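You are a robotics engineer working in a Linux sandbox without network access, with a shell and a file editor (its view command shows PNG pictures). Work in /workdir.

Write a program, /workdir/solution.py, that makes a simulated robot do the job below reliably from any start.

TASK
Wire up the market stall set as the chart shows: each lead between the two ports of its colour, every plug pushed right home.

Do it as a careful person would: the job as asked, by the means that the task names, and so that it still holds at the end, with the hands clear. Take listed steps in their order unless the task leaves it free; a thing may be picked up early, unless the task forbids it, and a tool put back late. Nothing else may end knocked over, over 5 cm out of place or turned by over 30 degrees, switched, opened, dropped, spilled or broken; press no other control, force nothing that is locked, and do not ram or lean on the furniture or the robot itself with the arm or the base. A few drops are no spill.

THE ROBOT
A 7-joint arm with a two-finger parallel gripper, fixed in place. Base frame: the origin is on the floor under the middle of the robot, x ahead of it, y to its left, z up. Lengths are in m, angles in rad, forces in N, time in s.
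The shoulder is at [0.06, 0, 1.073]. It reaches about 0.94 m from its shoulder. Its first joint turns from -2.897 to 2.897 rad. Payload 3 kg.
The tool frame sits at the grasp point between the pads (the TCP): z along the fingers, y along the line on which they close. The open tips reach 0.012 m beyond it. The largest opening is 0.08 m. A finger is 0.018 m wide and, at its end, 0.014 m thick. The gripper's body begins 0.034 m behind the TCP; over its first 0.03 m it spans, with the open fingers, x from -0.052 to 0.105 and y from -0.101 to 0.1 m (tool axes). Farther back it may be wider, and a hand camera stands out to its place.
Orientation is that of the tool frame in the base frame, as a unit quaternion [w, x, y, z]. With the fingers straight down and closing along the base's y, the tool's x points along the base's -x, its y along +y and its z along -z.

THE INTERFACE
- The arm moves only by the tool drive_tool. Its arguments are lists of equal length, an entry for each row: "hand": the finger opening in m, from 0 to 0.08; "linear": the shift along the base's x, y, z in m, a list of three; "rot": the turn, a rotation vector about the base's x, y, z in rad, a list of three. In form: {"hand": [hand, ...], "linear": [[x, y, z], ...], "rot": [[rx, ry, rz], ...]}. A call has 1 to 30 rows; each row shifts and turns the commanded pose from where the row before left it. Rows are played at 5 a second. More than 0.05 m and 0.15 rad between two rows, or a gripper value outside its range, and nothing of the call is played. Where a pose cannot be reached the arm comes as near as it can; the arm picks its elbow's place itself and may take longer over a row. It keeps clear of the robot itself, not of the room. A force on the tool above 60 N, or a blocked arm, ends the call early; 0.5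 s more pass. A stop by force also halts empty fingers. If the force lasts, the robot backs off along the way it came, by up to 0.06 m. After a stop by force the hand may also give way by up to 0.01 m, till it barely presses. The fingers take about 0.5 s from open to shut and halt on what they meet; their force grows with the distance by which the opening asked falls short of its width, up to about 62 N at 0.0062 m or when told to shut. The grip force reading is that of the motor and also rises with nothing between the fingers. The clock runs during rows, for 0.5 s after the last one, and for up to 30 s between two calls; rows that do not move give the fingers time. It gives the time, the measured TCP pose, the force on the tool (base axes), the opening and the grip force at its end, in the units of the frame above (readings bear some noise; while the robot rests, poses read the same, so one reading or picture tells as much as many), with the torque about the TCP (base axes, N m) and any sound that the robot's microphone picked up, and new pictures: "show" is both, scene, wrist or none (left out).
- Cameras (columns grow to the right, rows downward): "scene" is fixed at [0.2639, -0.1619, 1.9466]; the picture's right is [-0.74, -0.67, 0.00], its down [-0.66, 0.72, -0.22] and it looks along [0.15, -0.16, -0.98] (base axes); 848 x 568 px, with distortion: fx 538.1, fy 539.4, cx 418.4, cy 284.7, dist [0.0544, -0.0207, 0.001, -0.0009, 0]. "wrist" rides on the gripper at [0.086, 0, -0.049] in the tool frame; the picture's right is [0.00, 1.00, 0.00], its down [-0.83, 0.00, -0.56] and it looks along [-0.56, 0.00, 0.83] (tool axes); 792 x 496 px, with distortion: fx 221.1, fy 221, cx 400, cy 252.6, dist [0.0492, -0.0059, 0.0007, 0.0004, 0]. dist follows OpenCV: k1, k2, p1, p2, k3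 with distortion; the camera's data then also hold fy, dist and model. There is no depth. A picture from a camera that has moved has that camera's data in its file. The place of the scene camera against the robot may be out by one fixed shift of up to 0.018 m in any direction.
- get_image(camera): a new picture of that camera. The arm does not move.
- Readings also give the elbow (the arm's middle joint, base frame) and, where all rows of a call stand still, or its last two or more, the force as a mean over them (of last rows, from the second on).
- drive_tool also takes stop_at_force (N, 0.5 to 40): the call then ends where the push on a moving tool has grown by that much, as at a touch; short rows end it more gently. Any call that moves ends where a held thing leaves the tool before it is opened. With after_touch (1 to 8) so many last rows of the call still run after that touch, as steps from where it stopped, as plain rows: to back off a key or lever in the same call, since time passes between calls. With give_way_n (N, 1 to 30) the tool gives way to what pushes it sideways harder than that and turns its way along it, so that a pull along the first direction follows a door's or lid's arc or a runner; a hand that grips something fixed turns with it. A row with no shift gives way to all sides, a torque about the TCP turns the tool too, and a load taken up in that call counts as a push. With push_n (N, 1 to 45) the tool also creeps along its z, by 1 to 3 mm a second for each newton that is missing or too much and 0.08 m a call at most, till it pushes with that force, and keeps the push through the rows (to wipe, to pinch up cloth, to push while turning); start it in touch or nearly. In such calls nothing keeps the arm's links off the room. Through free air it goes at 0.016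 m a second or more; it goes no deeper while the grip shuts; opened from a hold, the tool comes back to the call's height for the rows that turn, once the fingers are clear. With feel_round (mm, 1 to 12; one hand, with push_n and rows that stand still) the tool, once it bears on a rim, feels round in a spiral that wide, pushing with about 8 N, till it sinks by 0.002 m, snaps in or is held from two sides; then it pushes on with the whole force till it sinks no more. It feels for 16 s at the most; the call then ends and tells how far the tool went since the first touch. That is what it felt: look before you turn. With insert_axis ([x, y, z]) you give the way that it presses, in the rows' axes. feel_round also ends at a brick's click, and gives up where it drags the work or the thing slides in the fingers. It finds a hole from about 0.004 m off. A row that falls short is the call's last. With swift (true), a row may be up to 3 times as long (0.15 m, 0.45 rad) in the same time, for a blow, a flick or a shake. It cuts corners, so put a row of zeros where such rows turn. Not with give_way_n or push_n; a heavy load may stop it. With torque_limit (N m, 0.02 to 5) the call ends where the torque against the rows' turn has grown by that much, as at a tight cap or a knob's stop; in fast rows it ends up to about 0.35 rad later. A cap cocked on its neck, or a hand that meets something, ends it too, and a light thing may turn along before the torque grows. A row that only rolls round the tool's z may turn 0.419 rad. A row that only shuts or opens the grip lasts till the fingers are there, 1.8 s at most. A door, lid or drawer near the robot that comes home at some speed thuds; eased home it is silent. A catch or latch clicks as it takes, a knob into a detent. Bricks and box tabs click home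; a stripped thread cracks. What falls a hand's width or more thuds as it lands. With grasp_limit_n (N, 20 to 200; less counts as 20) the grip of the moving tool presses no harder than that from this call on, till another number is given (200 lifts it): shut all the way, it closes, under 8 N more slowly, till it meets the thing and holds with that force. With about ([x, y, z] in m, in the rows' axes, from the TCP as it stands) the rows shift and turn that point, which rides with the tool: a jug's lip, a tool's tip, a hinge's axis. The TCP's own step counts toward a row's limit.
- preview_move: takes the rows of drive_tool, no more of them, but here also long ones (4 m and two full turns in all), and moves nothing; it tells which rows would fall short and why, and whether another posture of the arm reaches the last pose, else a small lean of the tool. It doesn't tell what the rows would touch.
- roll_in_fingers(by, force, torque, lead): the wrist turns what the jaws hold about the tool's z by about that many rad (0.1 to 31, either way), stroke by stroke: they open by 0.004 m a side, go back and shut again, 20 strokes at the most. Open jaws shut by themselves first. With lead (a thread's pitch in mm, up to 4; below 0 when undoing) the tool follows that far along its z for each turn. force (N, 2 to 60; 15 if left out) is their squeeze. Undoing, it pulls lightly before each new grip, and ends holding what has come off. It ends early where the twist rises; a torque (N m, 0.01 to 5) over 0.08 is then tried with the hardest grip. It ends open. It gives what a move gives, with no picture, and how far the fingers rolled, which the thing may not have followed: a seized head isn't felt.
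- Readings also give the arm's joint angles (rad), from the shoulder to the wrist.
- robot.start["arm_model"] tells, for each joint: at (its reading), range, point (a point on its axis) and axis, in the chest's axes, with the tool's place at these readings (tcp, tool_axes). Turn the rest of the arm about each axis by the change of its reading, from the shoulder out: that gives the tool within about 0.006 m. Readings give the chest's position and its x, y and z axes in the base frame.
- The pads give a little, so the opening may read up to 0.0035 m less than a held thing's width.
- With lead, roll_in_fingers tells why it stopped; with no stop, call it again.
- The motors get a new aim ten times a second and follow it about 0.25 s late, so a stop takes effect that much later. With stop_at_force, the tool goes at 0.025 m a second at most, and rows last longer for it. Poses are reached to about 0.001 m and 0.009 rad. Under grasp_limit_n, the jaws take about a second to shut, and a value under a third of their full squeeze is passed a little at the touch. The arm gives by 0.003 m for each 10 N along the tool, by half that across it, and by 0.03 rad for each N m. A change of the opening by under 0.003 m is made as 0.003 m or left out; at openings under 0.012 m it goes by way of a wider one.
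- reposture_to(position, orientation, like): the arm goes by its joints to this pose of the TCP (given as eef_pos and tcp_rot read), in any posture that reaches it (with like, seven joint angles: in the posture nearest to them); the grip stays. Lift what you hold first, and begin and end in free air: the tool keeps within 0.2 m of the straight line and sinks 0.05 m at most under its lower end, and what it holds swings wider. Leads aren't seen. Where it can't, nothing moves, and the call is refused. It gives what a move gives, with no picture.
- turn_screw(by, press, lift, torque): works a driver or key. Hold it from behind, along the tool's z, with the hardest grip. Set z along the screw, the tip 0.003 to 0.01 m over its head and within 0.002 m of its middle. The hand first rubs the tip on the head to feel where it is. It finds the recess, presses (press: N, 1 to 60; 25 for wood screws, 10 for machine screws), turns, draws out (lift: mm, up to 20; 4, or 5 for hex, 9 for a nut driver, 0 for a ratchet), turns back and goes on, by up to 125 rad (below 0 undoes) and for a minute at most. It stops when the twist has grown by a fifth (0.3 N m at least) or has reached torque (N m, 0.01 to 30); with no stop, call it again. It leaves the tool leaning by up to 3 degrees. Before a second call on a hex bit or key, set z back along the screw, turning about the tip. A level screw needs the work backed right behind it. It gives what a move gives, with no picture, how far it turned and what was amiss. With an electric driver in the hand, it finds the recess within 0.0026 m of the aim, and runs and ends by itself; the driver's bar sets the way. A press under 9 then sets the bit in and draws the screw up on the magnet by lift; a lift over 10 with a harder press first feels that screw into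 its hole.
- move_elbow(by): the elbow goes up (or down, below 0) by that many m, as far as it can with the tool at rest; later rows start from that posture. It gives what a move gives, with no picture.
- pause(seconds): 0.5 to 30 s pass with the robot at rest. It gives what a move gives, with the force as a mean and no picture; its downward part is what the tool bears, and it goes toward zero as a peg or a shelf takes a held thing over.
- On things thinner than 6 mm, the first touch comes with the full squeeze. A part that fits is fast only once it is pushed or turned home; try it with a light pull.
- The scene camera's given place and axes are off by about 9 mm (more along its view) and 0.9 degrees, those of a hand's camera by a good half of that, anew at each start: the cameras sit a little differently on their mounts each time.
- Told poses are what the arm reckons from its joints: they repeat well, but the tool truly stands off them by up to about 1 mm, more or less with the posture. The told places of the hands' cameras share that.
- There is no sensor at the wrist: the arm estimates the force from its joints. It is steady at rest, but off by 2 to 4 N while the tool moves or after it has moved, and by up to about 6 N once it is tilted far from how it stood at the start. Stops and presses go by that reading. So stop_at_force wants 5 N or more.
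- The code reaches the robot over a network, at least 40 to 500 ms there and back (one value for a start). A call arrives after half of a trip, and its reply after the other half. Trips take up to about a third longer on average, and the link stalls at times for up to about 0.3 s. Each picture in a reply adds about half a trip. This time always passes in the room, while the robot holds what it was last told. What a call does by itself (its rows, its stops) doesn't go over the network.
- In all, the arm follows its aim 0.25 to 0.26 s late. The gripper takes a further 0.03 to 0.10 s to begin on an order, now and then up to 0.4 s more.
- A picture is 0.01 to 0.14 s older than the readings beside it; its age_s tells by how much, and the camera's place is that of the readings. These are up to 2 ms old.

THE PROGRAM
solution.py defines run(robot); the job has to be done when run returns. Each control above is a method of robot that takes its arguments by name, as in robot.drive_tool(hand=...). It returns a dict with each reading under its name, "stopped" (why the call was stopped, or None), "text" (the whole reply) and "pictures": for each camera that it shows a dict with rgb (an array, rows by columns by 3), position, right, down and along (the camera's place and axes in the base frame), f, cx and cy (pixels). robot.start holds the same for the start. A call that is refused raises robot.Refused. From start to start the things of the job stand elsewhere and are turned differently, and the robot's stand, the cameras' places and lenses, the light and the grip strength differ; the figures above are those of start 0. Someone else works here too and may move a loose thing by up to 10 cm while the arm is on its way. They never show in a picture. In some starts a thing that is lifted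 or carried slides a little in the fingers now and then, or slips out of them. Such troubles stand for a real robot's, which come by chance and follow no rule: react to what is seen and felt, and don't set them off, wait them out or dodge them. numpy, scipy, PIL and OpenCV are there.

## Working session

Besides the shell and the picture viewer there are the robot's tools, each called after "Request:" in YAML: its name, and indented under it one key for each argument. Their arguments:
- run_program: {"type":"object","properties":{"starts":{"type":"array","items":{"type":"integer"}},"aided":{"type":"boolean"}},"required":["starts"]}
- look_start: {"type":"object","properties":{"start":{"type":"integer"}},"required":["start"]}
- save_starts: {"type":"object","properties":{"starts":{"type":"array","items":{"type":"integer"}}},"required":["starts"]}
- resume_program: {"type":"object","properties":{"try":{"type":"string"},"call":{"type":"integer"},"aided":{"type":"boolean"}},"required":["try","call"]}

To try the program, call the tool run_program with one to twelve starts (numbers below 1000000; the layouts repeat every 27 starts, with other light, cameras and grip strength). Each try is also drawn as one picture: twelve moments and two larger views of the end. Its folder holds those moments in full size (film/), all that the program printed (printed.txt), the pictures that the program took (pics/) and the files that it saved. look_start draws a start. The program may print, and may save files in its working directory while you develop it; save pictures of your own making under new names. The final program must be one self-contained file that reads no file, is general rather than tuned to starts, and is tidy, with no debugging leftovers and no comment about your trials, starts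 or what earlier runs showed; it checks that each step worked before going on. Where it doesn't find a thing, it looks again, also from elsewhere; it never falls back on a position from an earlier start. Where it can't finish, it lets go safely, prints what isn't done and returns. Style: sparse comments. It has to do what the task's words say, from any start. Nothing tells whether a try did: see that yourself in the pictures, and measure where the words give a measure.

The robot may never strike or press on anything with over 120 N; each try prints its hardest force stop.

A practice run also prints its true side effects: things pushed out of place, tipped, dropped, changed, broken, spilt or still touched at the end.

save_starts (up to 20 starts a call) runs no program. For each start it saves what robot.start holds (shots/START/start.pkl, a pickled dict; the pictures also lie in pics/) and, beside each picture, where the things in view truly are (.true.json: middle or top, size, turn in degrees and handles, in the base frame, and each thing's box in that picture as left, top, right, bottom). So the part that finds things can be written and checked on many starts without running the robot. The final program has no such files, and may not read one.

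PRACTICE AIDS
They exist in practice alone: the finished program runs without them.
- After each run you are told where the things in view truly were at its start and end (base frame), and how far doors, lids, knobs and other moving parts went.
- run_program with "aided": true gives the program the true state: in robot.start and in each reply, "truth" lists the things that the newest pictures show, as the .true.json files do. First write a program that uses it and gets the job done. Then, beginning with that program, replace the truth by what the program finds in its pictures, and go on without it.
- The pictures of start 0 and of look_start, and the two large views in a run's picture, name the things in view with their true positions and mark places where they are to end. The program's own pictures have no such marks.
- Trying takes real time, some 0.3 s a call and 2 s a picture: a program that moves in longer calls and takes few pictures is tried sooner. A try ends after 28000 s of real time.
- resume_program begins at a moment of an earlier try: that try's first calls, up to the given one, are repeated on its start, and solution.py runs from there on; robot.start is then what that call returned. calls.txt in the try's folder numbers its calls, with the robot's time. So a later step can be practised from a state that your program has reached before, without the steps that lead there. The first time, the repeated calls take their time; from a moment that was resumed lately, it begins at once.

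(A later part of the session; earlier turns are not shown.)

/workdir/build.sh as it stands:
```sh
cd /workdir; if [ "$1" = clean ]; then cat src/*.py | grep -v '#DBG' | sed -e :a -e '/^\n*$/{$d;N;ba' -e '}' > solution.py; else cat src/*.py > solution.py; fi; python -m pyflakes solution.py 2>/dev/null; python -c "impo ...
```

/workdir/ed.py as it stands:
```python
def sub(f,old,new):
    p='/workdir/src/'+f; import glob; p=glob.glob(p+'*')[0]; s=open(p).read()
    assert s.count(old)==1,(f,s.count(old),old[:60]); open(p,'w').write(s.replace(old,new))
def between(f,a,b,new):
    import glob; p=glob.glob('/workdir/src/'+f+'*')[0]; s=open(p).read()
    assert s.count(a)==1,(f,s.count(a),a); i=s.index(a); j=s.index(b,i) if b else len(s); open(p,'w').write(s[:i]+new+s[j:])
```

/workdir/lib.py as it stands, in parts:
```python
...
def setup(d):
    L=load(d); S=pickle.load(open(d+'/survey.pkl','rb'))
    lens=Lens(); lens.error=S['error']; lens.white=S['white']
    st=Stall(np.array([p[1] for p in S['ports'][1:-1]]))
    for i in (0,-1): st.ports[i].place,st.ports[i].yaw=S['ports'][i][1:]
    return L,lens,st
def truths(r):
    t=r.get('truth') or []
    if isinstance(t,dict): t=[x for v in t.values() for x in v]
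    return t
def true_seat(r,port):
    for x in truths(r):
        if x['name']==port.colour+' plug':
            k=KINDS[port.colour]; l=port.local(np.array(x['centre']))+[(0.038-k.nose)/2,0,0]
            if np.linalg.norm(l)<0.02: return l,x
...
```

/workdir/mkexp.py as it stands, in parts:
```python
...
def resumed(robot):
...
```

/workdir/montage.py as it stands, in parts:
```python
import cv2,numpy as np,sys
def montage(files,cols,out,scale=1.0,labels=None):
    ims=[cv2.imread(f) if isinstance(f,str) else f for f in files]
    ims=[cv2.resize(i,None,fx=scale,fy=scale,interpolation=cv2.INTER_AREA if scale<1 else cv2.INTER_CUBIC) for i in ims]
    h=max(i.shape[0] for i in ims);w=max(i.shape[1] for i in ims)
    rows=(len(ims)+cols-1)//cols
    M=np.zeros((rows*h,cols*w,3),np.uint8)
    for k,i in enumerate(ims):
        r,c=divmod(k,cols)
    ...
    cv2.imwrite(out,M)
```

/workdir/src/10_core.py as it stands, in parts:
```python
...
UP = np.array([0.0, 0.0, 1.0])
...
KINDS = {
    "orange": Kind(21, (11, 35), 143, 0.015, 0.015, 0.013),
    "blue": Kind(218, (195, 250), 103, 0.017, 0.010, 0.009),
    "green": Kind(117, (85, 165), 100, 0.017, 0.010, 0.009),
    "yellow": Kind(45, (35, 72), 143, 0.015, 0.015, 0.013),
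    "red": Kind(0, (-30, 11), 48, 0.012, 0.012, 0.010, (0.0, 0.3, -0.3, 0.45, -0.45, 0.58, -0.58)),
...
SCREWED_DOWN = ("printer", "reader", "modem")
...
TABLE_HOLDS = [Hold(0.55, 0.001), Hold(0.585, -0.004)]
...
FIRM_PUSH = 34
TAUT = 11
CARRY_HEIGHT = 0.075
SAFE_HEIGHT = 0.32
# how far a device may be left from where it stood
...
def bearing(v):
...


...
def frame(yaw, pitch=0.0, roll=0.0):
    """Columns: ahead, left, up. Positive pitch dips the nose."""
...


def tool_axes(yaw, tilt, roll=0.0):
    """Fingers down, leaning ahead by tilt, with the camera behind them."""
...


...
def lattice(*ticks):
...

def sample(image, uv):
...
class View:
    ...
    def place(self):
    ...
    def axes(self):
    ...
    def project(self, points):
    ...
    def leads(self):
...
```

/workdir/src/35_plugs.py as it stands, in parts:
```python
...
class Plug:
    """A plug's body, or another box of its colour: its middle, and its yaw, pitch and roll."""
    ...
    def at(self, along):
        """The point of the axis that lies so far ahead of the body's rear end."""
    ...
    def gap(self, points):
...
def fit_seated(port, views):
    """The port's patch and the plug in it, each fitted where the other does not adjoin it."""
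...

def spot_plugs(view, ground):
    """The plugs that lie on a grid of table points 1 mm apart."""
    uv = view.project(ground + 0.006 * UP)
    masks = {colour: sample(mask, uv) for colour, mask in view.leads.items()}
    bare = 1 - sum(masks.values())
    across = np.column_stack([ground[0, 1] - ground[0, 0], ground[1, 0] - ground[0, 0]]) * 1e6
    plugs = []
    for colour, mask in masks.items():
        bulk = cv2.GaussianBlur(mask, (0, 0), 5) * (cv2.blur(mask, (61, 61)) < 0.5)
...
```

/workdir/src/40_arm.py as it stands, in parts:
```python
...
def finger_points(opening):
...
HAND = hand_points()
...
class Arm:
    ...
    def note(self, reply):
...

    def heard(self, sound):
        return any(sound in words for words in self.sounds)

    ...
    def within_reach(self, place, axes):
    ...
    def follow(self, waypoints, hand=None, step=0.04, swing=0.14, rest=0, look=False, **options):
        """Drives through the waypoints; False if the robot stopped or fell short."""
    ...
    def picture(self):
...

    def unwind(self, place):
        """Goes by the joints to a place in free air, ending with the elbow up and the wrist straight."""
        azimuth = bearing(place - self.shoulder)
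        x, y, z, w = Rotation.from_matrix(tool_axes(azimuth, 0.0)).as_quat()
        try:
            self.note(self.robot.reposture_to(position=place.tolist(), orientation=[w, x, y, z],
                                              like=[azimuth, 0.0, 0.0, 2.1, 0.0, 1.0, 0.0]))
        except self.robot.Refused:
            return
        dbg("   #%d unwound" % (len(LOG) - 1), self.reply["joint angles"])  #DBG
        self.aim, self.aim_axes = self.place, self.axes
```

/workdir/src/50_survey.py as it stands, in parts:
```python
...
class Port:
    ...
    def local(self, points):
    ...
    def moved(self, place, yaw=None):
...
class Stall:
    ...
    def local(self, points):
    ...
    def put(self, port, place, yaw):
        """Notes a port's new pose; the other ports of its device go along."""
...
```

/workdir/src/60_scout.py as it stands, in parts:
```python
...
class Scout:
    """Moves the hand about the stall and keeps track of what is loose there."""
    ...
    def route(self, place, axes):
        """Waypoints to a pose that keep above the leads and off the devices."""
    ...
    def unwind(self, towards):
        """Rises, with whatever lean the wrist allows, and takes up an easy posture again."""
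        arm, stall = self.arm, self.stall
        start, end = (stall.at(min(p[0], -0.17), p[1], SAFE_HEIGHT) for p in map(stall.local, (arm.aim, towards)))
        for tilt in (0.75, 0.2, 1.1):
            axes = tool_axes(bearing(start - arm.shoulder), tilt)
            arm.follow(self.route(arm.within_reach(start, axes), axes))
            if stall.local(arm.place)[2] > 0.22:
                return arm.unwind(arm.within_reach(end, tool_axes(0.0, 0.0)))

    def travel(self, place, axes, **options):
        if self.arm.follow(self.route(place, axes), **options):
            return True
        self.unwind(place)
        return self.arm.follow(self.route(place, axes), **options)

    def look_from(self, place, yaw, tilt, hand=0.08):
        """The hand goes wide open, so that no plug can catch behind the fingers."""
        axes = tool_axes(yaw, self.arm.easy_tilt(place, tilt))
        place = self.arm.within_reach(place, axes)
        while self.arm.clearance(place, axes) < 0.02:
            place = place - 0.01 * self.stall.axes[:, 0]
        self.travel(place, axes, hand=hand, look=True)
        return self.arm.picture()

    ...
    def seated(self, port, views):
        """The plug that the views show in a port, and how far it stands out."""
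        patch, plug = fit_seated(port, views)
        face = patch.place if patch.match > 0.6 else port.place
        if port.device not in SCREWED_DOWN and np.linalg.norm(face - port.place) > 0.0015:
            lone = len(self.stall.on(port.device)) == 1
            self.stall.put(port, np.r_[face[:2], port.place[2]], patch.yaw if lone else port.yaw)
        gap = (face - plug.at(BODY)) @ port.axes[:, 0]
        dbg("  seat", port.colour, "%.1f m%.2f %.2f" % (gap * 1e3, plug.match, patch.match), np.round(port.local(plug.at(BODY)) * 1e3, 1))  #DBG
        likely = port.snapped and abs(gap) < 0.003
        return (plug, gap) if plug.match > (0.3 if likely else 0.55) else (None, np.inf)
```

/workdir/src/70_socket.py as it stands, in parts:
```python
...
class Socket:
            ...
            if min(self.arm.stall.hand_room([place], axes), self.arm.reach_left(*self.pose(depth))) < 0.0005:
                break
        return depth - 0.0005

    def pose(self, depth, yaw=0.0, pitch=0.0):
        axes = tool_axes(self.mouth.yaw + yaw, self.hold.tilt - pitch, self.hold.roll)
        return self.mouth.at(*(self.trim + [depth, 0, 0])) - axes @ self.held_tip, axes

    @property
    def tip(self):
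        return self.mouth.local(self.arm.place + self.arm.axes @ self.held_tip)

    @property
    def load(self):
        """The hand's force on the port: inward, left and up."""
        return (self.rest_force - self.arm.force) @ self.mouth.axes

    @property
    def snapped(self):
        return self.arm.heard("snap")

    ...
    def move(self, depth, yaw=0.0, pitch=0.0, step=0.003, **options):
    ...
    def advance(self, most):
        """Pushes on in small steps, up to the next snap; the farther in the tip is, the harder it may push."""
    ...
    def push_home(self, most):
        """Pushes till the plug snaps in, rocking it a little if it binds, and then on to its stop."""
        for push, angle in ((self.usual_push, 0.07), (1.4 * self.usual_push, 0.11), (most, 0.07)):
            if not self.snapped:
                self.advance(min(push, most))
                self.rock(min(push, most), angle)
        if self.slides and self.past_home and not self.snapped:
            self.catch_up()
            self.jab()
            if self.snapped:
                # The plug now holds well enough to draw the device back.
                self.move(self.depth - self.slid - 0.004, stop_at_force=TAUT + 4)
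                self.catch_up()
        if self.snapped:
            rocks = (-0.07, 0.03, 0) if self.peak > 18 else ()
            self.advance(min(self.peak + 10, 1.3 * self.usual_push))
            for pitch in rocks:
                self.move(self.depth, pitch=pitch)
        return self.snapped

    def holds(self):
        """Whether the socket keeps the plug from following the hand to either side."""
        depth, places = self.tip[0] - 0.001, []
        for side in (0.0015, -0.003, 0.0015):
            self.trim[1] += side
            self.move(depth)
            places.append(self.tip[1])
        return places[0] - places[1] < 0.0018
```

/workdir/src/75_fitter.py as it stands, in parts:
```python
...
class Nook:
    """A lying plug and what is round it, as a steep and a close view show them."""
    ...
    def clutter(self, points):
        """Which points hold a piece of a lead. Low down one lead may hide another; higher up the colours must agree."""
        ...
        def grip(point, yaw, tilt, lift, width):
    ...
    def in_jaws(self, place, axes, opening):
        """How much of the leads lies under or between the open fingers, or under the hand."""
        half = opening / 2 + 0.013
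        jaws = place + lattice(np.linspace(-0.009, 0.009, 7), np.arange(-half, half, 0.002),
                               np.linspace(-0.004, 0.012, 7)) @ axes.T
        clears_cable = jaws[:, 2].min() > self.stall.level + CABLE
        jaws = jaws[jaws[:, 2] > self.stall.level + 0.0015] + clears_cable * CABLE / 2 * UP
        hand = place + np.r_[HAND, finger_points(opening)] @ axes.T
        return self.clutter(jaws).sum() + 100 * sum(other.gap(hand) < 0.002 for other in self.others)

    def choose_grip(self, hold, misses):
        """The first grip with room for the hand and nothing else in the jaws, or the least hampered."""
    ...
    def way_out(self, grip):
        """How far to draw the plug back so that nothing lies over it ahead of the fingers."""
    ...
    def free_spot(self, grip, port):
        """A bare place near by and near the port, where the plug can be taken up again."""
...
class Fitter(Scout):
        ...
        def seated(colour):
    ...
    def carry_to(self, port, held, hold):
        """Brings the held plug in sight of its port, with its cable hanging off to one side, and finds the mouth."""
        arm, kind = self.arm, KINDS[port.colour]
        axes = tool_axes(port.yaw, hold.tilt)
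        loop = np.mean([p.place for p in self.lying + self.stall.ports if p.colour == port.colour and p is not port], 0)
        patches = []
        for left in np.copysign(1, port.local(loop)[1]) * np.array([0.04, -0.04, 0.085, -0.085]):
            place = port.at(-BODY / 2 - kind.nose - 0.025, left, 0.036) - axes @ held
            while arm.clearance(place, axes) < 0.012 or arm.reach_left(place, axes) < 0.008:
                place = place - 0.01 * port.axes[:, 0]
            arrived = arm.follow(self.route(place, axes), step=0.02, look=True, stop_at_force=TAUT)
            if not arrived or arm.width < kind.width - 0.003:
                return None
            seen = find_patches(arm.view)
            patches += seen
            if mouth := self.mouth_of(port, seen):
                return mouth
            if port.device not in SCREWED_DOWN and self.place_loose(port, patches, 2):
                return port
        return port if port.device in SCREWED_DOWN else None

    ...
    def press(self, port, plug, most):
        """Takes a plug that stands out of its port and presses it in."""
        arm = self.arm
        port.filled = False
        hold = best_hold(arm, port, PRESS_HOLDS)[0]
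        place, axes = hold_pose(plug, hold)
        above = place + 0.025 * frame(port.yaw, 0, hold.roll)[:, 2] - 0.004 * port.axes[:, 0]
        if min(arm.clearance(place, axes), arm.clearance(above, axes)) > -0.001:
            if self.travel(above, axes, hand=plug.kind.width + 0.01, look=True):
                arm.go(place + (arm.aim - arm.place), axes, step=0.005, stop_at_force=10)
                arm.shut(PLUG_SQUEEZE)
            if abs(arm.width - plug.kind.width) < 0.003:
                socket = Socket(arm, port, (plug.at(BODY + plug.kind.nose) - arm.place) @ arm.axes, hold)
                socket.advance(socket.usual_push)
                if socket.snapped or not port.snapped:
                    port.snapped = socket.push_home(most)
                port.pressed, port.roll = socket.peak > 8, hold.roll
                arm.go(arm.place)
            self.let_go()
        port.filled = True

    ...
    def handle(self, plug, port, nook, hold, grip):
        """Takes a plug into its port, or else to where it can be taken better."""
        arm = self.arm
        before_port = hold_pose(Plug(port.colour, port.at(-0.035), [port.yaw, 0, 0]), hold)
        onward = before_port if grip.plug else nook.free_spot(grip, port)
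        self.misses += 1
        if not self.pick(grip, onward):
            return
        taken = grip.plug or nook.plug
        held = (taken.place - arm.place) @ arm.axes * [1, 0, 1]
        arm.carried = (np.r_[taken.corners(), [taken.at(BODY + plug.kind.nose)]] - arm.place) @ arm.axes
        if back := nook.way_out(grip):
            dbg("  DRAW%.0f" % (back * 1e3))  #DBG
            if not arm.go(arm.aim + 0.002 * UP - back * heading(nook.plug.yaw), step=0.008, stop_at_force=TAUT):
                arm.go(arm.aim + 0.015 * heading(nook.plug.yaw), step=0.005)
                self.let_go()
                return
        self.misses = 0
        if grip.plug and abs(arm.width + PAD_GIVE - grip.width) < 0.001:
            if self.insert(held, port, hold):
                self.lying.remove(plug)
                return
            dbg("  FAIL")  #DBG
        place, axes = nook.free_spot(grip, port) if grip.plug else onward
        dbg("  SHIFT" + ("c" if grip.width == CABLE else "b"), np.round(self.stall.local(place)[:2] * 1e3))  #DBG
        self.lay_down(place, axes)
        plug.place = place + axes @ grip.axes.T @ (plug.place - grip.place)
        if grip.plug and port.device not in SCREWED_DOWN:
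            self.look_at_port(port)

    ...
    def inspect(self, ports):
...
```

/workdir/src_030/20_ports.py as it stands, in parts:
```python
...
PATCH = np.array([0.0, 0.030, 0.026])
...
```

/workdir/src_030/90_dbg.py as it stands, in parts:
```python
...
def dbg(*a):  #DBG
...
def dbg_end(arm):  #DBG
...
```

View /workdir/viz/a.png

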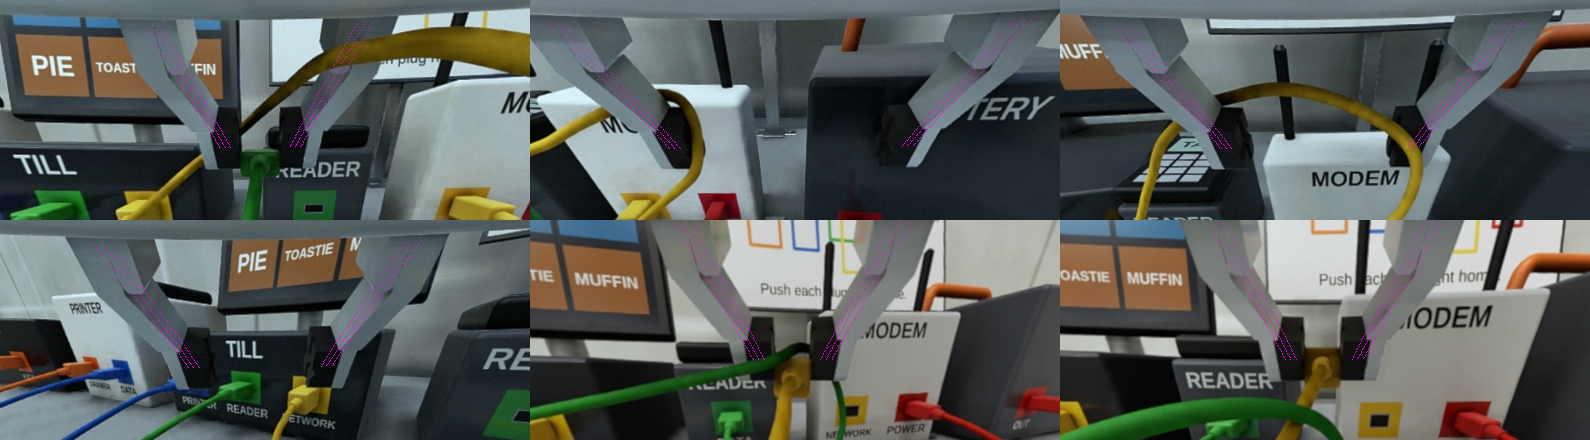

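```bash
cd /workdir && python - <<'E'
from ed import *
sub('75','''        hand = place + np.r_[HAND, finger_points(opening)] @ axes.T
        return self.clutter(jaws).sum() + 100 * sum(other.gap(hand) < 0.002 for other in self.others)''','''        hand = place + np.r_[HAND, finger_points(opening)] @ axes.T
        hanging = lattice(np.arange(-0.02, 0.012, 0.003), np.arange(0.01 - half, half - 0.01, 0.002), np.arange(0, 0.03, 0.003))
        hanging = np.r_[place[:2], self.stall.level + 0.016] + hanging @ frame(bearing(np.cross(axes[:, 1], UP))).T
        return self.clutter(np.r_[jaws, hanging]).sum() + 100 * sum(other.gap(hand) < 0.002 for other in self.others)''')
E
cat > t47.py <<'E'
# replays every grip choice with the present code
from lib import *
import re
class S_: pass
out=[]
import lib
lib.dbg=lambda *a: out.append(a)
for d in sorted(sum((glob.glob('runs/%s*'%p) for p in sys.argv[1:]),[])):
    L,lens,st=setup(d); pics=[]; n=0; o=[]; tot=0
    R=S_(); R.start=L[0]; arm=Arm(R); arm.lens=lens; arm.stall=st
    V=lambda i:View(L[i]['pictures']['wrist'],lens)
    for l in open(d+'/dbg.txt'):
        if m:=re.match(r'   #(\d+) ',l):
            n=int(m.group(1))
            if 'wrist' in L[n]['pictures']: pics.append(n)
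        if l.startswith('== '): col=l.split()[1]
        if l.startswith('  plug ['):
            v=[float(x) for x in re.findall(r'-?\d+\.?\d*',l)]
            pl=Plug(col,st.at(v[0]/1e3,v[1]/1e3,KINDS[col].height/2),[st.yaw+np.radians(v[3]),0,0])
        if l.startswith('  grips'):
            s=S_(); s.arm=arm; s.stall=st; s.lying=[]; tot+=1
            nook=Nook(s,pl,[V(i) for i in pics[-2:]]); g=nook.choose_grip(TABLE_HOLDS[0],0)
            if g and out[-1][2]!=l.split()[2]: o.append('#%d %s %s->%s/%s d%.0f'%(n,col[0],'/'.join(l.split()[1:3]),*out[-1][1:3],nook.way_out(g)*1e3))
    print(d[5:],tot,o,flush=True)
E
python t47.py 040 041 046 047
```

```text
040_start11 10 ['#79 b D100/Dkk4->D4/D4 d0', '#172 y Dk4/Dk4->D4/D4 d0', '#192 r Dkk4/Dkk4->Dk4/Dk4 d0', '#212 r Dk4/Dk4->D4/D4 d0']
041_start1013 10 ['#19 b D100/Dk4->D4/D4 d0']
041_start1014 10 ['#179 y D5/Dk4->D4/D4 d26']
041_start1015 11 ['#146 g D100/Dk4->D4/D4 d0']
041_start1017 11 ['#135 g Dk4/Dk4->D4/D4 d0']
041_start1018 23 ['#69 b D102/c4->D4/D4 d0', '#202 g D16/b4->D202/c4 d90', '#252 g D5/Dk4->D4/D4 d28']
041_start1019 27 ['#187 y Dkk4/Dkk4->Dk4/Dk4 d0', '#266 y D129/c4->D198/c46 d62', '#274 y Dk35/b27->Dk40/b4 d0', '#284 y D37/Dkkk14->D54/c10 d84', '#317 y D126/b38->D310/b91 d31', '#327 y D69/b11->D137/b27 d31', '#337 y D35/b4->D76/b7 d0', '#346 y D59/b17->D129/b27 d31', '#380 y D27/b6->D80/b17 d0', '#396 y D25/b5->D67/b17 d0', '#412 y D18/b4->D68/b8 d0', '#428 y D26/b4->D62/b12 d0', '#444 y D29/b10->D85/b24 d31', '#461 y D23/b4->D62/b6 d0', '#477 y D28/b5->D65/b13 d0']
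041_start1020 17 ['#129 r D80/Dkk4->D99/b4 d0']
041_start1021 11 []
046_start1019 11 []
046_start7 11 []
047_start1012 12 ['#60 g D100/Dkk4->D4/D4 d0', '#133 y D44/Dk4->D117/c4 d87']
047_start1018 12 ['#115 g D100/c4->D4/D4 d0']
047_start1020 10 []
047_start1022 10 ['#214 g D4/D4->D190/c4 d90']
047_start1023 10 ['#143 g Dkk4/Dkk4->D4/D4 d0']
047_start1024 11 []
047_start1025 10 []
047_start1028 11 ['#225 y D10/c4->D11/b4 d0']
```

```bash
cd /workdir && python - <<'E'
from ed import *
sub('40','''    def unwind(self, place):''','''    def is_snagged(self, held_colour):
        """Whether the picture shows another lead across the fingers."""
        view, along = self.picture(), np.linspace(-0.032, 0.006, 60)
        across = self.width / 2 + np.interp(along, [-0.032, -0.008, 0], [0.018, 0.008, 0.005])
        faces = np.concatenate([np.column_stack([np.full(60, 0.009), side * across, along]) for side in (-1, 1)])
        others = sum(layer for colour, layer in view.leads.items() if colour != held_colour)
        self.snag = sample(others, view.project(self.place + faces @ self.axes.T)).sum()  #DBG
        if self.snag > 4: dbg("  SNAG")  #DBG
        return sample(others, view.project(self.place + faces @ self.axes.T)).sum() > 4

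    def unwind(self, place):''')
sub('75','''            if not arrived or arm.width < kind.width - 0.003:
''','''            if not arrived or arm.width < kind.width - 0.003 or arm.is_snagged(port.colour):
''')
sub('75','''        self.misses = 0
        if grip.plug and abs''','''        self.misses, lifted_from = 0, (arm.aim, arm.aim_axes)
        if grip.plug and abs''')
sub('75','''        place, axes = nook.free_spot(grip, port) if grip.plug else onward
''','''        if grip.plug:
            onward = lifted_from if arm.is_snagged(plug.colour) else nook.free_spot(grip, port)
        place, axes = onward
''')
E
cat > t50.py <<'E'
from lib import *
import re,lib
lib.dbg=lambda *a:0
class S_: pass
for d in sorted(sum((glob.glob('runs/%s*'%p) for p in sys.argv[1:]),[])):
    L,lens,st=setup(d); o=[]; R=S_(); R.start=L[0]; arm=Arm(R); arm.lens=lens; col=None
    for l in open(d+'/dbg.txt'):
        if l.startswith('== '): col=l.split()[1]
        if m:=re.match(r'   #(\d+) ',l):
            n=int(m.group(1))
            if 'wrist' in L[n]['pictures'] and col:
                arm.note(L[n]); arm.is_snagged(col if arm.width<0.02 else None)
                if arm.snag>0.5: o.append((n,round(float(arm.snag)),arm.width))
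    print(d[5:],o)
E
python t50.py 040 041 046 047; grep -h "stopped" runs/04[67]*/dbg.txt | cut -c1-260 | grep -v "passed its" | head -4; sed -n 1,60p sum.py
```

```text
040_start11 []
041_start1013 []
041_start1014 []
041_start1015 []
041_start1017 []
041_start1018 []
041_start1019 []
041_start1020 []
041_start1021 []
046_start1019 []
046_start7 []
047_start1012 [(140, 8, 0.0143)]
047_start1018 []
047_start1020 []
047_start1022 [(219, 8, 0.0163), (240, 11, 0.06), (247, 12, 0.025)]
047_start1023 []
047_start1024 []
047_start1025 []
047_start1028 []
   #140 t=336.0 [0.5557 0.0046 0.8336] err [0. 0. 0.] F [ 0.7  3.2 -1.7] w 0.0143 32.7 P stopped in row 13: the force on the tool changed by as much as was asked; the commanded pose now lies on the row's line, as far along as the tool got 
   #141 t=339.3 [0.5327 0.003  0.83  ] err [0. 0. 0.] F [ 2.1  2.2 -0.9] w 0.0143 32.8  stopped in row 3: the force on the tool changed by as much as was asked; the commanded pose now lies on the row's line, as far along as the tool got 
   #121 t=266.3 [0.4037 0.1938 0.7652] err [0. 0. 0.] F [ 0.7 -1.8  4.3] w 0.0024 35.0  stopped in row 5: the force on the tool changed by as much as was asked; the commanded pose now lies on the row's line, as far along as the tool got 
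import sys,re
def summarize(d,lo=0,hi=10**9):
    cur=None;out=[];n=0
    for l in open('runs/%s/dbg.txt'%d):
        l=l.rstrip()
        m=re.match(r'   #(\d+) ',l)
        if m:
            n=int(m.group(1))
            if cur is not None:
                if 'passed its limit' in l: cur+=' !STOP%s@%d'%(re.search(r'limit at (\d+)',l).group(1),n)
                elif 'out of reach' in l: cur+=' !REACH@%d'%n
                elif 'unwound' in l: cur+=' UNW'
                elif 'sank' in l or 'felt' in l: cur+=' FEEL'
                elif 'changed by as much' in l: cur+=' touch'
                elif 'stopped' in l: cur+=' !'+l[l.index('stopped'):][16:50]
            continue
        if l.startswith('=='):
            if cur: out.append((n0,cur))
            n0=n+1
            p=l.split(); cur='#%d %s%s'%(n0,p[1][0],p[2])
        elif cur is None: continue
        elif l.startswith('  plug '):
            v=[float(x) for x in re.findall(r'-?\d+\.?\d*',l)]
            cur+=' (%.0f,%.0f|%.0f,%.0f'%(v[0],v[1],v[3],v[4])+(' m%.1f)'%v[6] if v[6]<0.85 else ')')
        elif l.startswith('  port'): cur+='>'+l.split()[1]
        elif l.startswith('  grips'): cur+=' '+'/'.join(l.split()[1:3] if l.split()[1]!='D4' else [])
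        elif l.startswith('  held'):
            v=[float(x) for x in re.findall(r'-?\d+\.?\d*',l)]
            cur+=' h(%.1f m%.1f)'%(v[2],v[5]) if abs(v[2])>1.2 else ''
        elif l.startswith('      d='):
            v=[float(x) for x in re.findall(r'-?\d+\.?\d*',l)]
            if v[0]>0: cur+=' %.1f:%.0f'%(v[1],v[4])+('*' if 'snap' in l else '')+('POP' if 'pop' in l else '')
        elif l.startswith('  seat'):
            v=[float(x) for x in re.findall(r'-?\d+\.?\d*',l)]
            cur+=' S%s%.1f'%(l.split()[1][0],v[0])+('(m%.2f %.2f)'%(v[1],v[2]) if min(v[1:3])<0.8 else '')
        elif l.startswith('   preview'):
            if 'short' in l: cur+=' noprev'
        elif l.startswith('  plugs'): cur+='.'
        elif l.startswith('  sight'):
            if 'sight []' in l: cur+=' nosight'
        elif l.startswith('loose'): cur+=' L'
        else: cur+=' '+l.strip()[:40]
    out.append((n0,cur))
    for n0,c in out:
        if lo<=n0<=hi: print(c[:900])
if __name__=='__main__':
    summarize(sys.argv[1],*[int(a) for a in sys.argv[2:]])
```

```bash
cd /workdir && python - <<'E'
from ed import *
sub('40','''        self.snag = sample(others, view.project(self.place + faces @ self.axes.T)).sum()  #DBG
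        if self.snag > 4: dbg("  SNAG")  #DBG
''','''        if sample(others, view.project(self.place + faces @ self.axes.T)).sum() > 4: dbg("  SNAG")  #DBG
''')
sub('40','''    def heard(self, sound):''','''    @property
    def held_back(self):
        return "force" in str(self.reply.get("stopped"))

    def heard(self, sound):''')
sub('60','''            arm.follow(self.route(arm.within_reach(start, axes), axes))
''','''            arm.follow(self.route(arm.within_reach(start, axes), axes), stop_at_force=TUG)
''')
between('60','''    def travel(self, place, axes, **options):''','''    def look_from(''','''    def shed_cable(self, towards):
        """A cable that has caught on a finger slips off when the hand goes the other way."""
        arm, stall = self.arm, self.stall
        left = stall.local(arm.place)[1]
        place = stall.at(-0.13, np.clip(left + np.copysign(0.4, left - stall.local(towards)[1]), -0.5, 0.5), 0.16)
        axes = tool_axes(stall.yaw, 0.1)
        arm.follow(self.route(arm.within_reach(place, axes), axes), stop_at_force=TUG)

    def travel(self, place, axes, **options):
        for last in (False, False, True):
            arrived = self.arm.follow(self.route(place, axes), stop_at_force=TUG, **options)
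            if arrived or last:
                return arrived
            if self.arm.held_back:
                self.shed_cable(place)
            else:
                self.unwind(place)

''')
sub('10','TAUT = 11\n','TAUT = 11\nTUG = 15\n')
sub('70','TAUT + 4','TUG')
E
sh build.sh; python lint.py | grep -v "unused local"; awk 'length>125 && !/#DBG/{print FILENAME": "FNR": "$0}' src/*; sed -n 222,228p runs/047_start1022/calls.txt
```

```text
1982 solution.py
undefined set()
unused set()
unread attrs {'off', 'grown', 'score'}
long lines 2
src/75_fitter.py: 88:         hanging = lattice(np.arange(-0.02, 0.012, 0.003), np.arange(0.01 - half, half - 0.01, 0.002), np.arange(0, 0.03, 0.003))
src/75_fitter.py: 163:         return min(itertools.permutations(colours), key=lambda order: sum(map(cost.get, itertools.combinations(order, 2))))[0]
222 391.5 s drive_tool
223 394.8 s drive_tool
224 395.2 s preview_move
225 397.1 s drive_tool
226 398.5 s drive_tool
227 400.1 s drive_tool
228 402.5 s drive_tool
```

```bash
cd /workdir && python - <<'E'
from ed import *
sub('75','''        hanging = lattice(np.arange(-0.02, 0.012, 0.003), np.arange(0.01 - half, half - 0.01, 0.002), np.arange(0, 0.03, 0.003))
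        hanging = np.r_[place[:2], self.stall.level + 0.016] + hanging @ frame(bearing(np.cross(axes[:, 1], UP))).T
''','''        hanging = lattice(np.arange(-0.02, 0.012, 0.003), np.arange(0.01 - half, half - 0.01, 0.002),
                          np.arange(0.016, 0.045, 0.003))
        hanging = np.r_[place[:2], self.stall.level] + hanging @ frame(bearing(np.cross(axes[:, 1], UP))).T
''')
sub('75','''        return min(itertools.permutations(colours), key=lambda order: sum(map(cost.get, itertools.combinations(order, 2))))[0]
''','''        orders = itertools.permutations(colours)
        return min(orders, key=lambda order: sum(map(cost.get, itertools.combinations(order, 2))))[0]
''')
E
cat mkexp.py; head -20 exp10.py
```

```text
# mkexp.py RUNDIR EXPFILE : solution.py = src + survey literal + experiment
import sys,pickle,glob,numpy as np
S=pickle.load(open(sys.argv[1]+'/survey.pkl','rb'))
src=''.join(open(f).read() for f in sorted(glob.glob('src/*.py')))
src+='''
def resumed(robot):
    arm=Arm(robot); dbg_start(arm)
    arm.lens.error=np.array(%r); arm.lens.white=np.array(%r)
    P=%r
    stall=Stall(np.array([p[0] for p in P[1:-1]]))
    for i in (0,-1): stall.ports[i].place,stall.ports[i].yaw=np.array(P[i][0]),P[i][1]
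    STATE.update(stall=stall,arm=arm); arm.stall=stall
    if robot.start["grip_force"]>10: arm.hand=0.0
    return arm,stall
'''%(S['error'].tolist(),S['white'].tolist(),[(p[1].tolist(),float(p[2])) for p in S['ports']])
open('solution.py','w').write(src+open(sys.argv[2]).read())
def run(robot):
    arm,stall=resumed(robot); f=Fitter(arm,stall)
    p=stall.ports[5]; stall.put(p,stall.at(0.015,0.023,0.0415),stall.yaw+np.radians(3))
    p.filled=True
    try:
        dbg("== yellow 0"); f.check(p); f.fit_lead("green")
    finally: dbg_end(arm)
```

```bash
cd /workdir && cat > exp11.py <<'E'
def run(robot):
    arm,stall=resumed(robot); f=Fitter(arm,stall)
    for p in stall.ports: p.filled=p.home=p.snapped=True
    try:
        dbg("== inspect 0"); f.inspect(stall.ports)
    finally: dbg_end(arm)
E
python mkexp.py runs/047_start1022 exp11.py
```

```text
(no output)
```

Request:
resume_program:
  try: "047_start1022"
  call: 243
  aided: true

```text
start 1022: the program ran to its end; ended at 568 s after 14 calls; force stops 0; side effects: none; picture: runs/048_start1022/film.png
truly, at the start (base frame, m): orange lead middle [0.484, 0.441, 0.734]; orange plug middle [0.611, 0.454, 0.74], turned -104.0 degrees; orange plug middle [0.59, 0.37, 0.74], turned -104.0 degrees; blue lead middle [0.531, 0.223, 0.735]; blue plug middle [0.649, 0.267, 0.737], turned -90.0 degrees; blue plug middle [0.65, 0.181, 0.737], turned -90.0 degrees; green lead middle [0.504, 0.058, 0.735]; green plug middle [0.597, 0.133, 0.737], turned -73.0 degrees; green plug middle [0.637, 0.053, 0.737], turned -79.0 degrees; yellow lead middle [0.49, 0.021, 0.737]; yellow plug middle [0.611, -0.02, 0.74], turned -129.0 degrees; yellow plug middle [0.557, -0.087, 0.74], turned -127.0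 degrees; red lead middle [0.39, -0.216, 0.735]; red plug middle [0.493, -0.143, 0.738], turned -75.0 degrees; red plug middle [0.515, -0.226, 0.738], turned -75.0 degrees
truly, at the end (base frame, m): orange lead middle [0.658, 0.413, 0.75]; orange plug middle [0.78, 0.466, 0.772], turned -95.0 degrees; orange plug middle [0.767, 0.323, 0.772], turned -103.0 degrees; blue lead middle [0.621, 0.224, 0.752]; blue plug middle [0.751, 0.265, 0.772], turned -103.0 degrees; blue plug middle [0.714, 0.132, 0.772], turned -96.0 degrees; green lead middle [0.577, 0.02, 0.752]; green plug middle [0.708, 0.072, 0.772], turned -96.0 degrees; green plug middle [0.669, -0.08, 0.772], turned -103.0 degrees; yellow lead middle [0.585, -0.104, 0.817]; yellow plug middle [0.703, 0.012, 0.772], turned -94.0 degrees; yellow plug middle [0.646, -0.184, 0.773], turned -102.0 degrees; red lead middle [0.496, -0.253, 0.752]; red plug middle [0.632, -0.241, 0.772], turned -103.0 degrees; red plug middle [0.581, -0.338, 0.772], turned -111.0 degrees; stall till middle [0.812, 0.061, 0.861], turned -96.0 degrees
```

```bash
cd /workdir && sh build.sh; cut -c1-170 runs/048*/dbg.txt | head -50
```

```text
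1984 solution.py
== inspect 0
   #1 t=435.4 [ 0.5824 -0.2579  0.8581] err [0. 0. 0.] F [-1.5  6.  -4.8] w 0.0616 2.2 P stopped in row 7: the force on the tool changed by as much as was asked; the comm
   #2 t=452.8 [0.6037 0.1465 0.894 ] err [-0.6 -1.4  2.4] F [-2.7 -0.4  0.8] w 0.0603 0.0   
   #3 t=473.5 [ 0.5566 -0.3306  0.8733] err [-0.4 -1.6  1.9] F [-1.3   1.52  1.13] w 0.0603 0.1 P  
   #4 t=481.7 [ 0.6203 -0.1765  0.8723] err [-0.   0.3  0.8] F [-3.1  -0.26  0.43] w 0.0603 0.1 P  
   #5 t=492.3 [0.6425 0.0491 0.872 ] err [-0.2  0.1  0.4] F [-2.67  0.63  0.15] w 0.0603 0.0 P  
   #6 t=498.6 [0.67   0.1659 0.8721] err [-0.3  0.2  0.5] F [-3.54  1.7   0.85] w 0.0603 0.1 P  
   #7 t=507.1 [0.71   0.3355 0.8716] err [-0.2 -0.4 -0.1] F [-3.73  1.1   1.46] w 0.0603 0.0 P  
   #8 t=513.6 [0.7358 0.4558 0.8725] err [ 0.1 -0.1  0.8] F [-3.21  1.48  1.  ] w 0.0603 0.1 P  
  seat red 0.0 m0.99 1.00 [ 0.6 -0.1  0. ]
  seat red -0.1 m1.00 1.00 [ 0.8  0.4 -0.1]
  seat yellow 0.6 m1.00 0.99 [-0.2 -0.5  0.9]
  seat green -0.1 m0.88 1.00 [0.7 1.  0. ]
  seat yellow 4.6 m0.01 0.02 [-4.6  0.1 -0. ]
   #9 t=530.6 [0.6569 0.1076 0.8721] err [0.4 0.2 0.5] F [-3.1   2.07  0.87] w 0.0603 0.1 P  
   #10 t=536.9 [ 0.6289 -0.0093  0.8723] err [-0.   0.1  0.7] F [-1.58  0.72 -0.36] w 0.0603 0.0 P  
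  seat yellow 0.0 m0.00 0.00 [0. 0. 0.]
  seat green 0.0 m0.00 0.14 [0. 0. 0.]
   #11 t=546.0 [0.67   0.1657 0.872 ] err [-0.3 -0.   0.5] F [-4.22 -0.7   1.28] w 0.0603 0.2 P  
   #12 t=552.3 [0.643  0.0491 0.8724] err [0.3 0.2 0.9] F [-3.7   1.38 -0.03] w 0.0603 0.0 P  
  seat green 0.0 m0.00 0.13 [0. 0. 0.]
  seat blue -10.0 m0.10 0.07 [10.   0.   0.2]
   #13 t=561.4 [0.6838 0.2241 0.8726] err [-0.3  0.   1. ] F [-3.41 -0.02  0.42] w 0.0603 0.0 P  
   #14 t=567.7 [0.6567 0.1076 0.8725] err [0.2 0.3 0.9] F [-3.34  2.66  1.23] w 0.0603 0.0 P  
  seat blue 0.0 m0.00 0.13 [0. 0. 0.]
  seat blue -0.2 m1.00 1.00 [0.  0.7 0.1]
  seat orange -0.2 m1.00 0.99 [ 0.2  0.6 -0.5]
  seat orange -0.2 m1.00 1.00 [ 0.1  0.7 -0.2]
END oob---gyrr 567.7 15
```

```bash
cd /workdir && grep -n "^PATCH" src/* && python - <<'E'
from ed import *
sub('35','''def spot_plugs(view, ground):''','''def seek_port(port, views):
    """Roughly where a port with a plug in it has got to, as told by their colour."""
    coloured = np.r_[lattice([0], (-0.4, 0, 0.4), (0, 0.4)) * PATCH, lattice(np.arange(-0.05, 0, 0.008), [0], [0])]
    bare = np.r_[lattice([0], (-0.62, 0.62), (0, 0.3)), lattice([0], (-0.3, 0, 0.3), [0.65])] * PATCH
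    places = port.place + lattice(*[np.arange(-0.06, 0.06, 0.002)] * 2, [0])
    guesses = []
    for yaw in port.yaw + np.arange(-0.4, 0.41, 0.05):
        score = sum(sign * sample(view.leads[port.colour], view.project(places[:, None] + points @ frame(yaw).T)).mean(1)
                    for view in views for sign, points in ((1, coloured), (-1, bare)))
        guesses.append((score.max(), yaw, score.argmax()))
    _, yaw, best = max(guesses)
    return port.moved(places[best], yaw)


def spot_plugs(view, ground):''')
sub('60','''        patch, plug = fit_seated(port, views)
        face =''','''        patch, plug = fit_seated(port, views)
        if port.device not in SCREWED_DOWN and patch.match < 0.6:
            elsewhere = fit_seated(seek_port(port, views), views)
            if elsewhere[0].match > 0.7:
                patch, plug = elsewhere
                self.stall.put(port, np.r_[patch.place[:2], port.place[2]], patch.yaw)
        face =''')
E
cat > t51.py <<'E'
from lib import *
import lib
lib.dbg=print
for d,sets in (('048_start1022',((5,9,10),(4,11,12),(3,13,14))),('047_start1022',((5,241,242),(4,241,242),(3,241,242)))):
    L,lens,_=setup('runs/'+d); st=setup('runs/047_start1022')[2]; s=Scout(None,st)
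    for k,*ns in sets:
        s.seated(st.ports[k],[View(L[i]['pictures']['wrist'],lens) for i in ns]); print(st.ports[k].at(-0.0135),np.degrees(st.ports[k].yaw)-90)
E
python t51.py; awk '/== green 0/{c++} c==2' runs/047_start1012/dbg.txt | grep -v "^   #" | head -20| cut -c1-200
```

```text
src/20_ports.py:3:PATCH = np.array([0.0, 0.030, 0.026])
  seat yellow 0.6 m0.98 1.00 [-0.6  1.1  0.9]
[0.7022 0.0126 0.7716] -95.2635757695969
  seat green 0.3 m0.98 1.00 [ 0.9  0.4 -0.3]
[0.7077 0.0723 0.7715] -95.2635757695969
  seat blue 0.5 m0.98 1.00 [-0.5  0.2 -0.3]
[0.7151 0.1322 0.7716] -95.2635757695969
  seat yellow 1.1 m0.99 1.00 [-1.1 -0.8  0.4]
[ 0.7033 -0.0136  0.7716] -88.25827689666687
  seat green 0.1 m0.98 1.00 [-0.2  0.4  0.2]
[0.7015 0.0463 0.7715] -88.25827689666687
  seat blue 0.1 m1.00 1.00 [-0.1  0.6 -0.1]
[0.6997 0.1062 0.7716] -88.25827689666687
== green 0 t=179
  plugs b[-94. 210.] -12 m1.00 g[-76. 102.] 40 m0.99
  port 4
  plug [-77.  101.4   1.2] [39.8  2.1 -1.1] 0.99
  grips D4 D4 trace 20
   preview every row is in reach
  sight [] [[-2.8, -2.0, 1.5]]
  sight [[-0.43, 1.02], [-1.3, 0.72]] []
  held [ 0.01 -0.01  0.79] [-1.3  0.3] 0.89
      d=-3.0 [-2.6  0.5  0.1] 0.1 1.2 0.5 
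      d=1.7 [ 1.  -0.2 -0.6] 1.0 -0.8 1.8 
      d=3.4 [ 2.6 -0.1 -0.6] 2.4 -0.6 0.6 
      d=5.1 [ 3.3 -0.3 -0.3] 4.4 -0.8 2.1 
      d=7.4 [ 4.7  0.1 -0.7] 8.6 1.6 -0.8 
      d=8.6 [ 5.2  0.  -0.6] 9.3 0.4 0.1 
      d=9.8 [ 5.5 -0.1 -0.5] 11.4 1.0 -0.5 
      d=11.0 [ 6.5  0.1 -0.4] 10.5 0.0 0.0 
      d=12.2 [ 7.4  0.  -0.5] 10.5 0.7 -0.4 
      d=13.4 [ 9.   0.  -0.5] 10.0 0.3 -0.2 snap
      d=15.0 [ 9.5 -0.  -0.5] 13.0 1.3 -1.1 
```

```bash
cd /workdir && cat > t52.py <<'E'
from lib import *
d=glob.glob('runs/'+sys.argv[1]+'*')[0]
L,lens,st=setup(d); last=None
for n,r in enumerate(L):
    if r.get('heard') and 'snap' not in str(r['heard']): print(n,r['heard'])
    T=[true_seat(r,st.ports[k]) for k in (3,4,5)]
    dev=[x for x in truths(r) if 'till' in x['name']]
    s=[(t[1]['centre'],t[1]['yaw'],t[1].get('tilt')) if t else None for t in T]
    if T[1] and (str(s[1])!=last or dev and n>130 and n%5==0) or n>270 and all(T): print(n,s,[(x['centre'],x['yaw']) for x in dev]); last=str(s[1])
E
python t52.py 047_start1012 | tail -22; grep -h -o "'heard': '[^']*'" runs/04*/dbg.txt | sort | uniq -c
```

```text
200 [([0.645, 0.259, 0.788], -94.0, 91), ([0.64, 0.197, 0.788], -89.0, 91), ([0.639, 0.139, 0.788], -93.0, 90)] [([0.746, 0.192, 0.877], -94.0)]
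205 [([0.645, 0.259, 0.788], -94.0, 91), ([0.64, 0.197, 0.788], -89.0, 91), ([0.639, 0.139, 0.788], -93.0, 90)] [([0.746, 0.192, 0.877], -94.0)]
210 [([0.645, 0.259, 0.788], -94.0, 91), ([0.64, 0.197, 0.788], -89.0, 91), ([0.639, 0.139, 0.788], -93.0, 90)] [([0.746, 0.192, 0.877], -94.0)]
215 [([0.645, 0.259, 0.788], -94.0, 91), ([0.64, 0.197, 0.788], -89.0, 91), ([0.639, 0.139, 0.788], -93.0, 90)] [([0.746, 0.192, 0.877], -94.0)]
220 [([0.645, 0.259, 0.788], -94.0, 91), ([0.64, 0.197, 0.788], -89.0, 91), ([0.639, 0.139, 0.788], -93.0, 90)] [([0.746, 0.192, 0.877], -94.0)]
270 [([0.645, 0.259, 0.788], -94.0, 91), ([0.64, 0.197, 0.788], -89.0, 91), ([0.639, 0.139, 0.788], -93.0, 91)] [([0.746, 0.192, 0.877], -94.0)]
271 [([0.645, 0.259, 0.788], -94.0, 91), ([0.64, 0.197, 0.788], -89.0, 91), ([0.639, 0.139, 0.788], -93.0, 91)] [([0.746, 0.192, 0.877], -94.0)]
272 [([0.645, 0.259, 0.788], -94.0, 91), ([0.64, 0.197, 0.788], -89.0, 91), ([0.639, 0.139, 0.788], -93.0, 91)] []
273 [([0.645, 0.259, 0.788], -94.0, 91), ([0.64, 0.197, 0.788], -89.0, 91), ([0.639, 0.139, 0.788], -93.0, 91)] []
274 [([0.645, 0.259, 0.788], -94.0, 91), ([0.64, 0.197, 0.788], -89.0, 91), ([0.639, 0.139, 0.788], -93.0, 91)] [([0.746, 0.192, 0.877], -94.0)]
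275 [([0.645, 0.259, 0.788], -94.0, 91), ([0.64, 0.197, 0.788], -89.0, 91), ([0.639, 0.139, 0.788], -93.0, 91)] [([0.746, 0.192, 0.877], -94.0)]
276 [([0.645, 0.259, 0.788], -94.0, 91), ([0.64, 0.197, 0.788], -89.0, 91), ([0.639, 0.139, 0.788], -93.0, 91)] [([0.746, 0.192, 0.877], -94.0)]
277 [([0.645, 0.259, 0.788], -94.0, 91), ([0.64, 0.197, 0.788], -89.0, 91), ([0.639, 0.139, 0.788], -93.0, 91)] [([0.746, 0.192, 0.877], -94.0)]
278 [([0.645, 0.259, 0.788], -94.0, 91), ([0.64, 0.198, 0.788], -91.0, 91), ([0.639, 0.139, 0.788], -93.0, 91)] [([0.746, 0.192, 0.877], -94.0)]
279 [([0.645, 0.259, 0.788], -94.0, 91), ([0.64, 0.199, 0.788], -93.0, 90), ([0.639, 0.139, 0.788], -93.0, 91)] [([0.746, 0.192, 0.877], -94.0)]
280 [([0.645, 0.259, 0.788], -94.0, 91), ([0.64, 0.199, 0.788], -93.0, 90), ([0.639, 0.139, 0.788], -93.0, 91)] [([0.746, 0.192, 0.877], -94.0)]
281 [([0.645, 0.259, 0.788], -94.0, 91), ([0.64, 0.199, 0.788], -93.0, 91), ([0.639, 0.139, 0.788], -93.0, 91)] [([0.746, 0.192, 0.877], -94.0)]
282 [([0.645, 0.259, 0.788], -94.0, 91), ([0.64, 0.199, 0.788], -93.0, 91), ([0.639, 0.139, 0.788], -93.0, 91)] [([0.746, 0.192, 0.877], -94.0)]
283 [([0.645, 0.259, 0.788], -94.0, 91), ([0.64, 0.199, 0.788], -93.0, 91), ([0.639, 0.139, 0.788], -93.0, 91)] [([0.746, 0.192, 0.877], -94.0)]
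284 [([0.645, 0.259, 0.788], -94.0, 91), ([0.64, 0.199, 0.788], -93.0, 91), ([0.639, 0.139, 0.788], -93.0, 91)] [([0.746, 0.192, 0.877], -94.0)]
285 [([0.645, 0.259, 0.788], -94.0, 91), ([0.64, 0.199, 0.788], -93.0, 91), ([0.639, 0.139, 0.788], -93.0, 91)] [([0.746, 0.192, 0.877], -94.0)]
286 [([0.645, 0.259, 0.788], -94.0, 91), ([0.64, 0.199, 0.788], -93.0, 91), ([0.639, 0.139, 0.788], -93.0, 91)] [([0.746, 0.192, 0.877], -94.0)]
      1 'heard': 'pop'
      1 'heard': 'pop, pop'
    190 'heard': 'snap'
```

```bash
cd /workdir && python - <<'E'
from ed import *
between('70','''        if self.snapped:
            rocks =''','''    def holds(self):''','''        if self.snapped:
            self.settle(rocking=self.peak > 18)
        return self.snapped

    def settle(self, rocking):
        self.advance(min(self.peak + 10, 1.3 * self.usual_push))
        for yaw, pitch in ((0, -0.07), (0.02, 0.03), (-0.02, 0), (0, 0)) * bool(rocking):
            self.move(self.depth, yaw, pitch)

''')
sub('75','''                    port.snapped = socket.push_home(most)
''','''                    port.snapped = socket.push_home(most)
                else:
                    socket.settle(rocking=True)
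''')
E
sh build.sh; python lint.py | grep -v "unused local"
```

```text
2007 solution.py
undefined set()
unused set()
unread attrs {'off', 'grown', 'score'}
long lines 0
```

Request:
run_program:
  starts: [1022,1012]
  aided: true

```text
start 1022: the program ran to its end; ended at 650 s after 257 calls; force stops 0; side effects: none; picture: runs/049_start1022/film.png
truly, at the start (base frame, m): orange lead middle [0.484, 0.441, 0.734]; orange plug middle [0.611, 0.454, 0.74], turned -104.0 degrees; orange plug middle [0.59, 0.37, 0.74], turned -104.0 degrees; blue lead middle [0.531, 0.223, 0.735]; blue plug middle [0.649, 0.267, 0.737], turned -90.0 degrees; blue plug middle [0.65, 0.181, 0.737], turned -90.0 degrees; green lead middle [0.504, 0.058, 0.735]; green plug middle [0.597, 0.133, 0.737], turned -73.0 degrees; green plug middle [0.637, 0.053, 0.737], turned -79.0 degrees; yellow lead middle [0.49, 0.021, 0.737]; yellow plug middle [0.611, -0.02, 0.74], turned -129.0 degrees; yellow plug middle [0.557, -0.087, 0.74], turned -127.0 degrees; red lead middle [0.39, -0.216, 0.735]; red plug middle [0.493, -0.143, 0.738], turned -75.0 degrees; red plug middle [0.515, -0.226, 0.738], turned -75.0 degrees
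truly, at the end (base frame, m): orange lead middle [0.658, 0.413, 0.75]; orange plug middle [0.78, 0.466, 0.772], turned -95.0 degrees; orange plug middle [0.767, 0.323, 0.772], turned -104.0 degrees; blue lead middle [0.625, 0.234, 0.752]; blue plug middle [0.751, 0.265, 0.772], turned -103.0 degrees; blue plug middle [0.726, 0.153, 0.772], turned -103.0 degrees; green lead middle [0.583, 0.025, 0.752]; green plug middle [0.712, 0.094, 0.772], turned -102.0 degrees; green plug middle [0.669, -0.08, 0.773], turned -103.0 degrees; yellow lead middle [0.568, -0.05, 0.751]; yellow plug middle [0.701, 0.035, 0.772], turned -103.0 degrees; yellow plug middle [0.647, -0.183, 0.772], turned -104.0 degrees; red lead middle [0.496, -0.253, 0.752]; red plug middle [0.632, -0.241, 0.772], turned -103.0 degrees; red plug middle [0.581, -0.338, 0.772], turned -111.0 degrees; stall till middle [0.815, 0.07, 0.861], turned -103.0 degrees

start 1012: the program ran to its end; ended at 1473 s after 1117 calls; force stops 0; side effects: none; picture: runs/049_start1012/film.png
truly, at the start (base frame, m): orange lead middle [0.451, 0.531, 0.752]; orange plug middle [0.567, 0.59, 0.756], turned -81.0 degrees; orange plug middle [0.57, 0.512, 0.756], turned -78.0 degrees; blue lead middle [0.477, 0.42, 0.752]; blue plug middle [0.597, 0.427, 0.753], turned -108.0 degrees; blue plug middle [0.582, 0.343, 0.753], turned -107.0 degrees; green lead middle [0.469, 0.229, 0.752]; green plug middle [0.595, 0.242, 0.753], turned -107.0 degrees; green plug middle [0.569, 0.16, 0.753], turned -107.0 degrees; yellow lead middle [0.342, 0.126, 0.75]; yellow plug middle [0.45, 0.193, 0.756], turned -78.0 degrees; yellow plug middle [0.468, 0.109, 0.756], turned -78.0 degrees; red lead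 middle [0.446, -0.12, 0.751]; red plug middle [0.572, -0.133, 0.754], turned -116.0 degrees; red plug middle [0.534, -0.21, 0.754], turned -116.0 degrees
truly, at the end (base frame, m): orange lead middle [0.451, 0.531, 0.752]; orange plug middle [0.567, 0.59, 0.756], turned -81.0 degrees; orange plug middle [0.57, 0.512, 0.756], turned -78.0 degrees; blue lead middle [0.477, 0.42, 0.752]; blue plug middle [0.597, 0.427, 0.753], turned -108.0 degrees; blue plug middle [0.582, 0.343, 0.753], turned -107.0 degrees; green lead middle [0.528, 0.128, 0.769]; green plug middle [0.643, 0.208, 0.788], turned -96.0 degrees; green plug middle [0.637, 0.029, 0.787], turned -98.0 degrees; yellow lead middle [0.47, 0.176, 0.759]; yellow plug middle [0.637, 0.149, 0.788], turned -97.0 degrees; yellow plug middle [0.487, 0.081, 0.756], turned -124.0 degrees; red lead middle [0.498, -0.185, 0.767]; red plug middle [0.624, -0.137, 0.788], turned -95.0 degrees; red plug middle [0.6, -0.251, 0.788], turned -86.0 degrees; stall till middle [0.747, 0.196, 0.877], turned -97.0 degrees
Not done: no plug is home in the drawer's orange port.
Not done: no plug is home in the printer's orange port.
Not done: no plug is home in the printer's blue port.
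Not done: no plug is home in the till's blue port.
Not done: no plug is home in the till's green port.
Not done: no plug is home in the till's yellow port.
Not done: no plug is home in the modem's yellow port.
Not done: no plug is home in the modem's red port.
Not done: no plug is home in the battery's red port.
```

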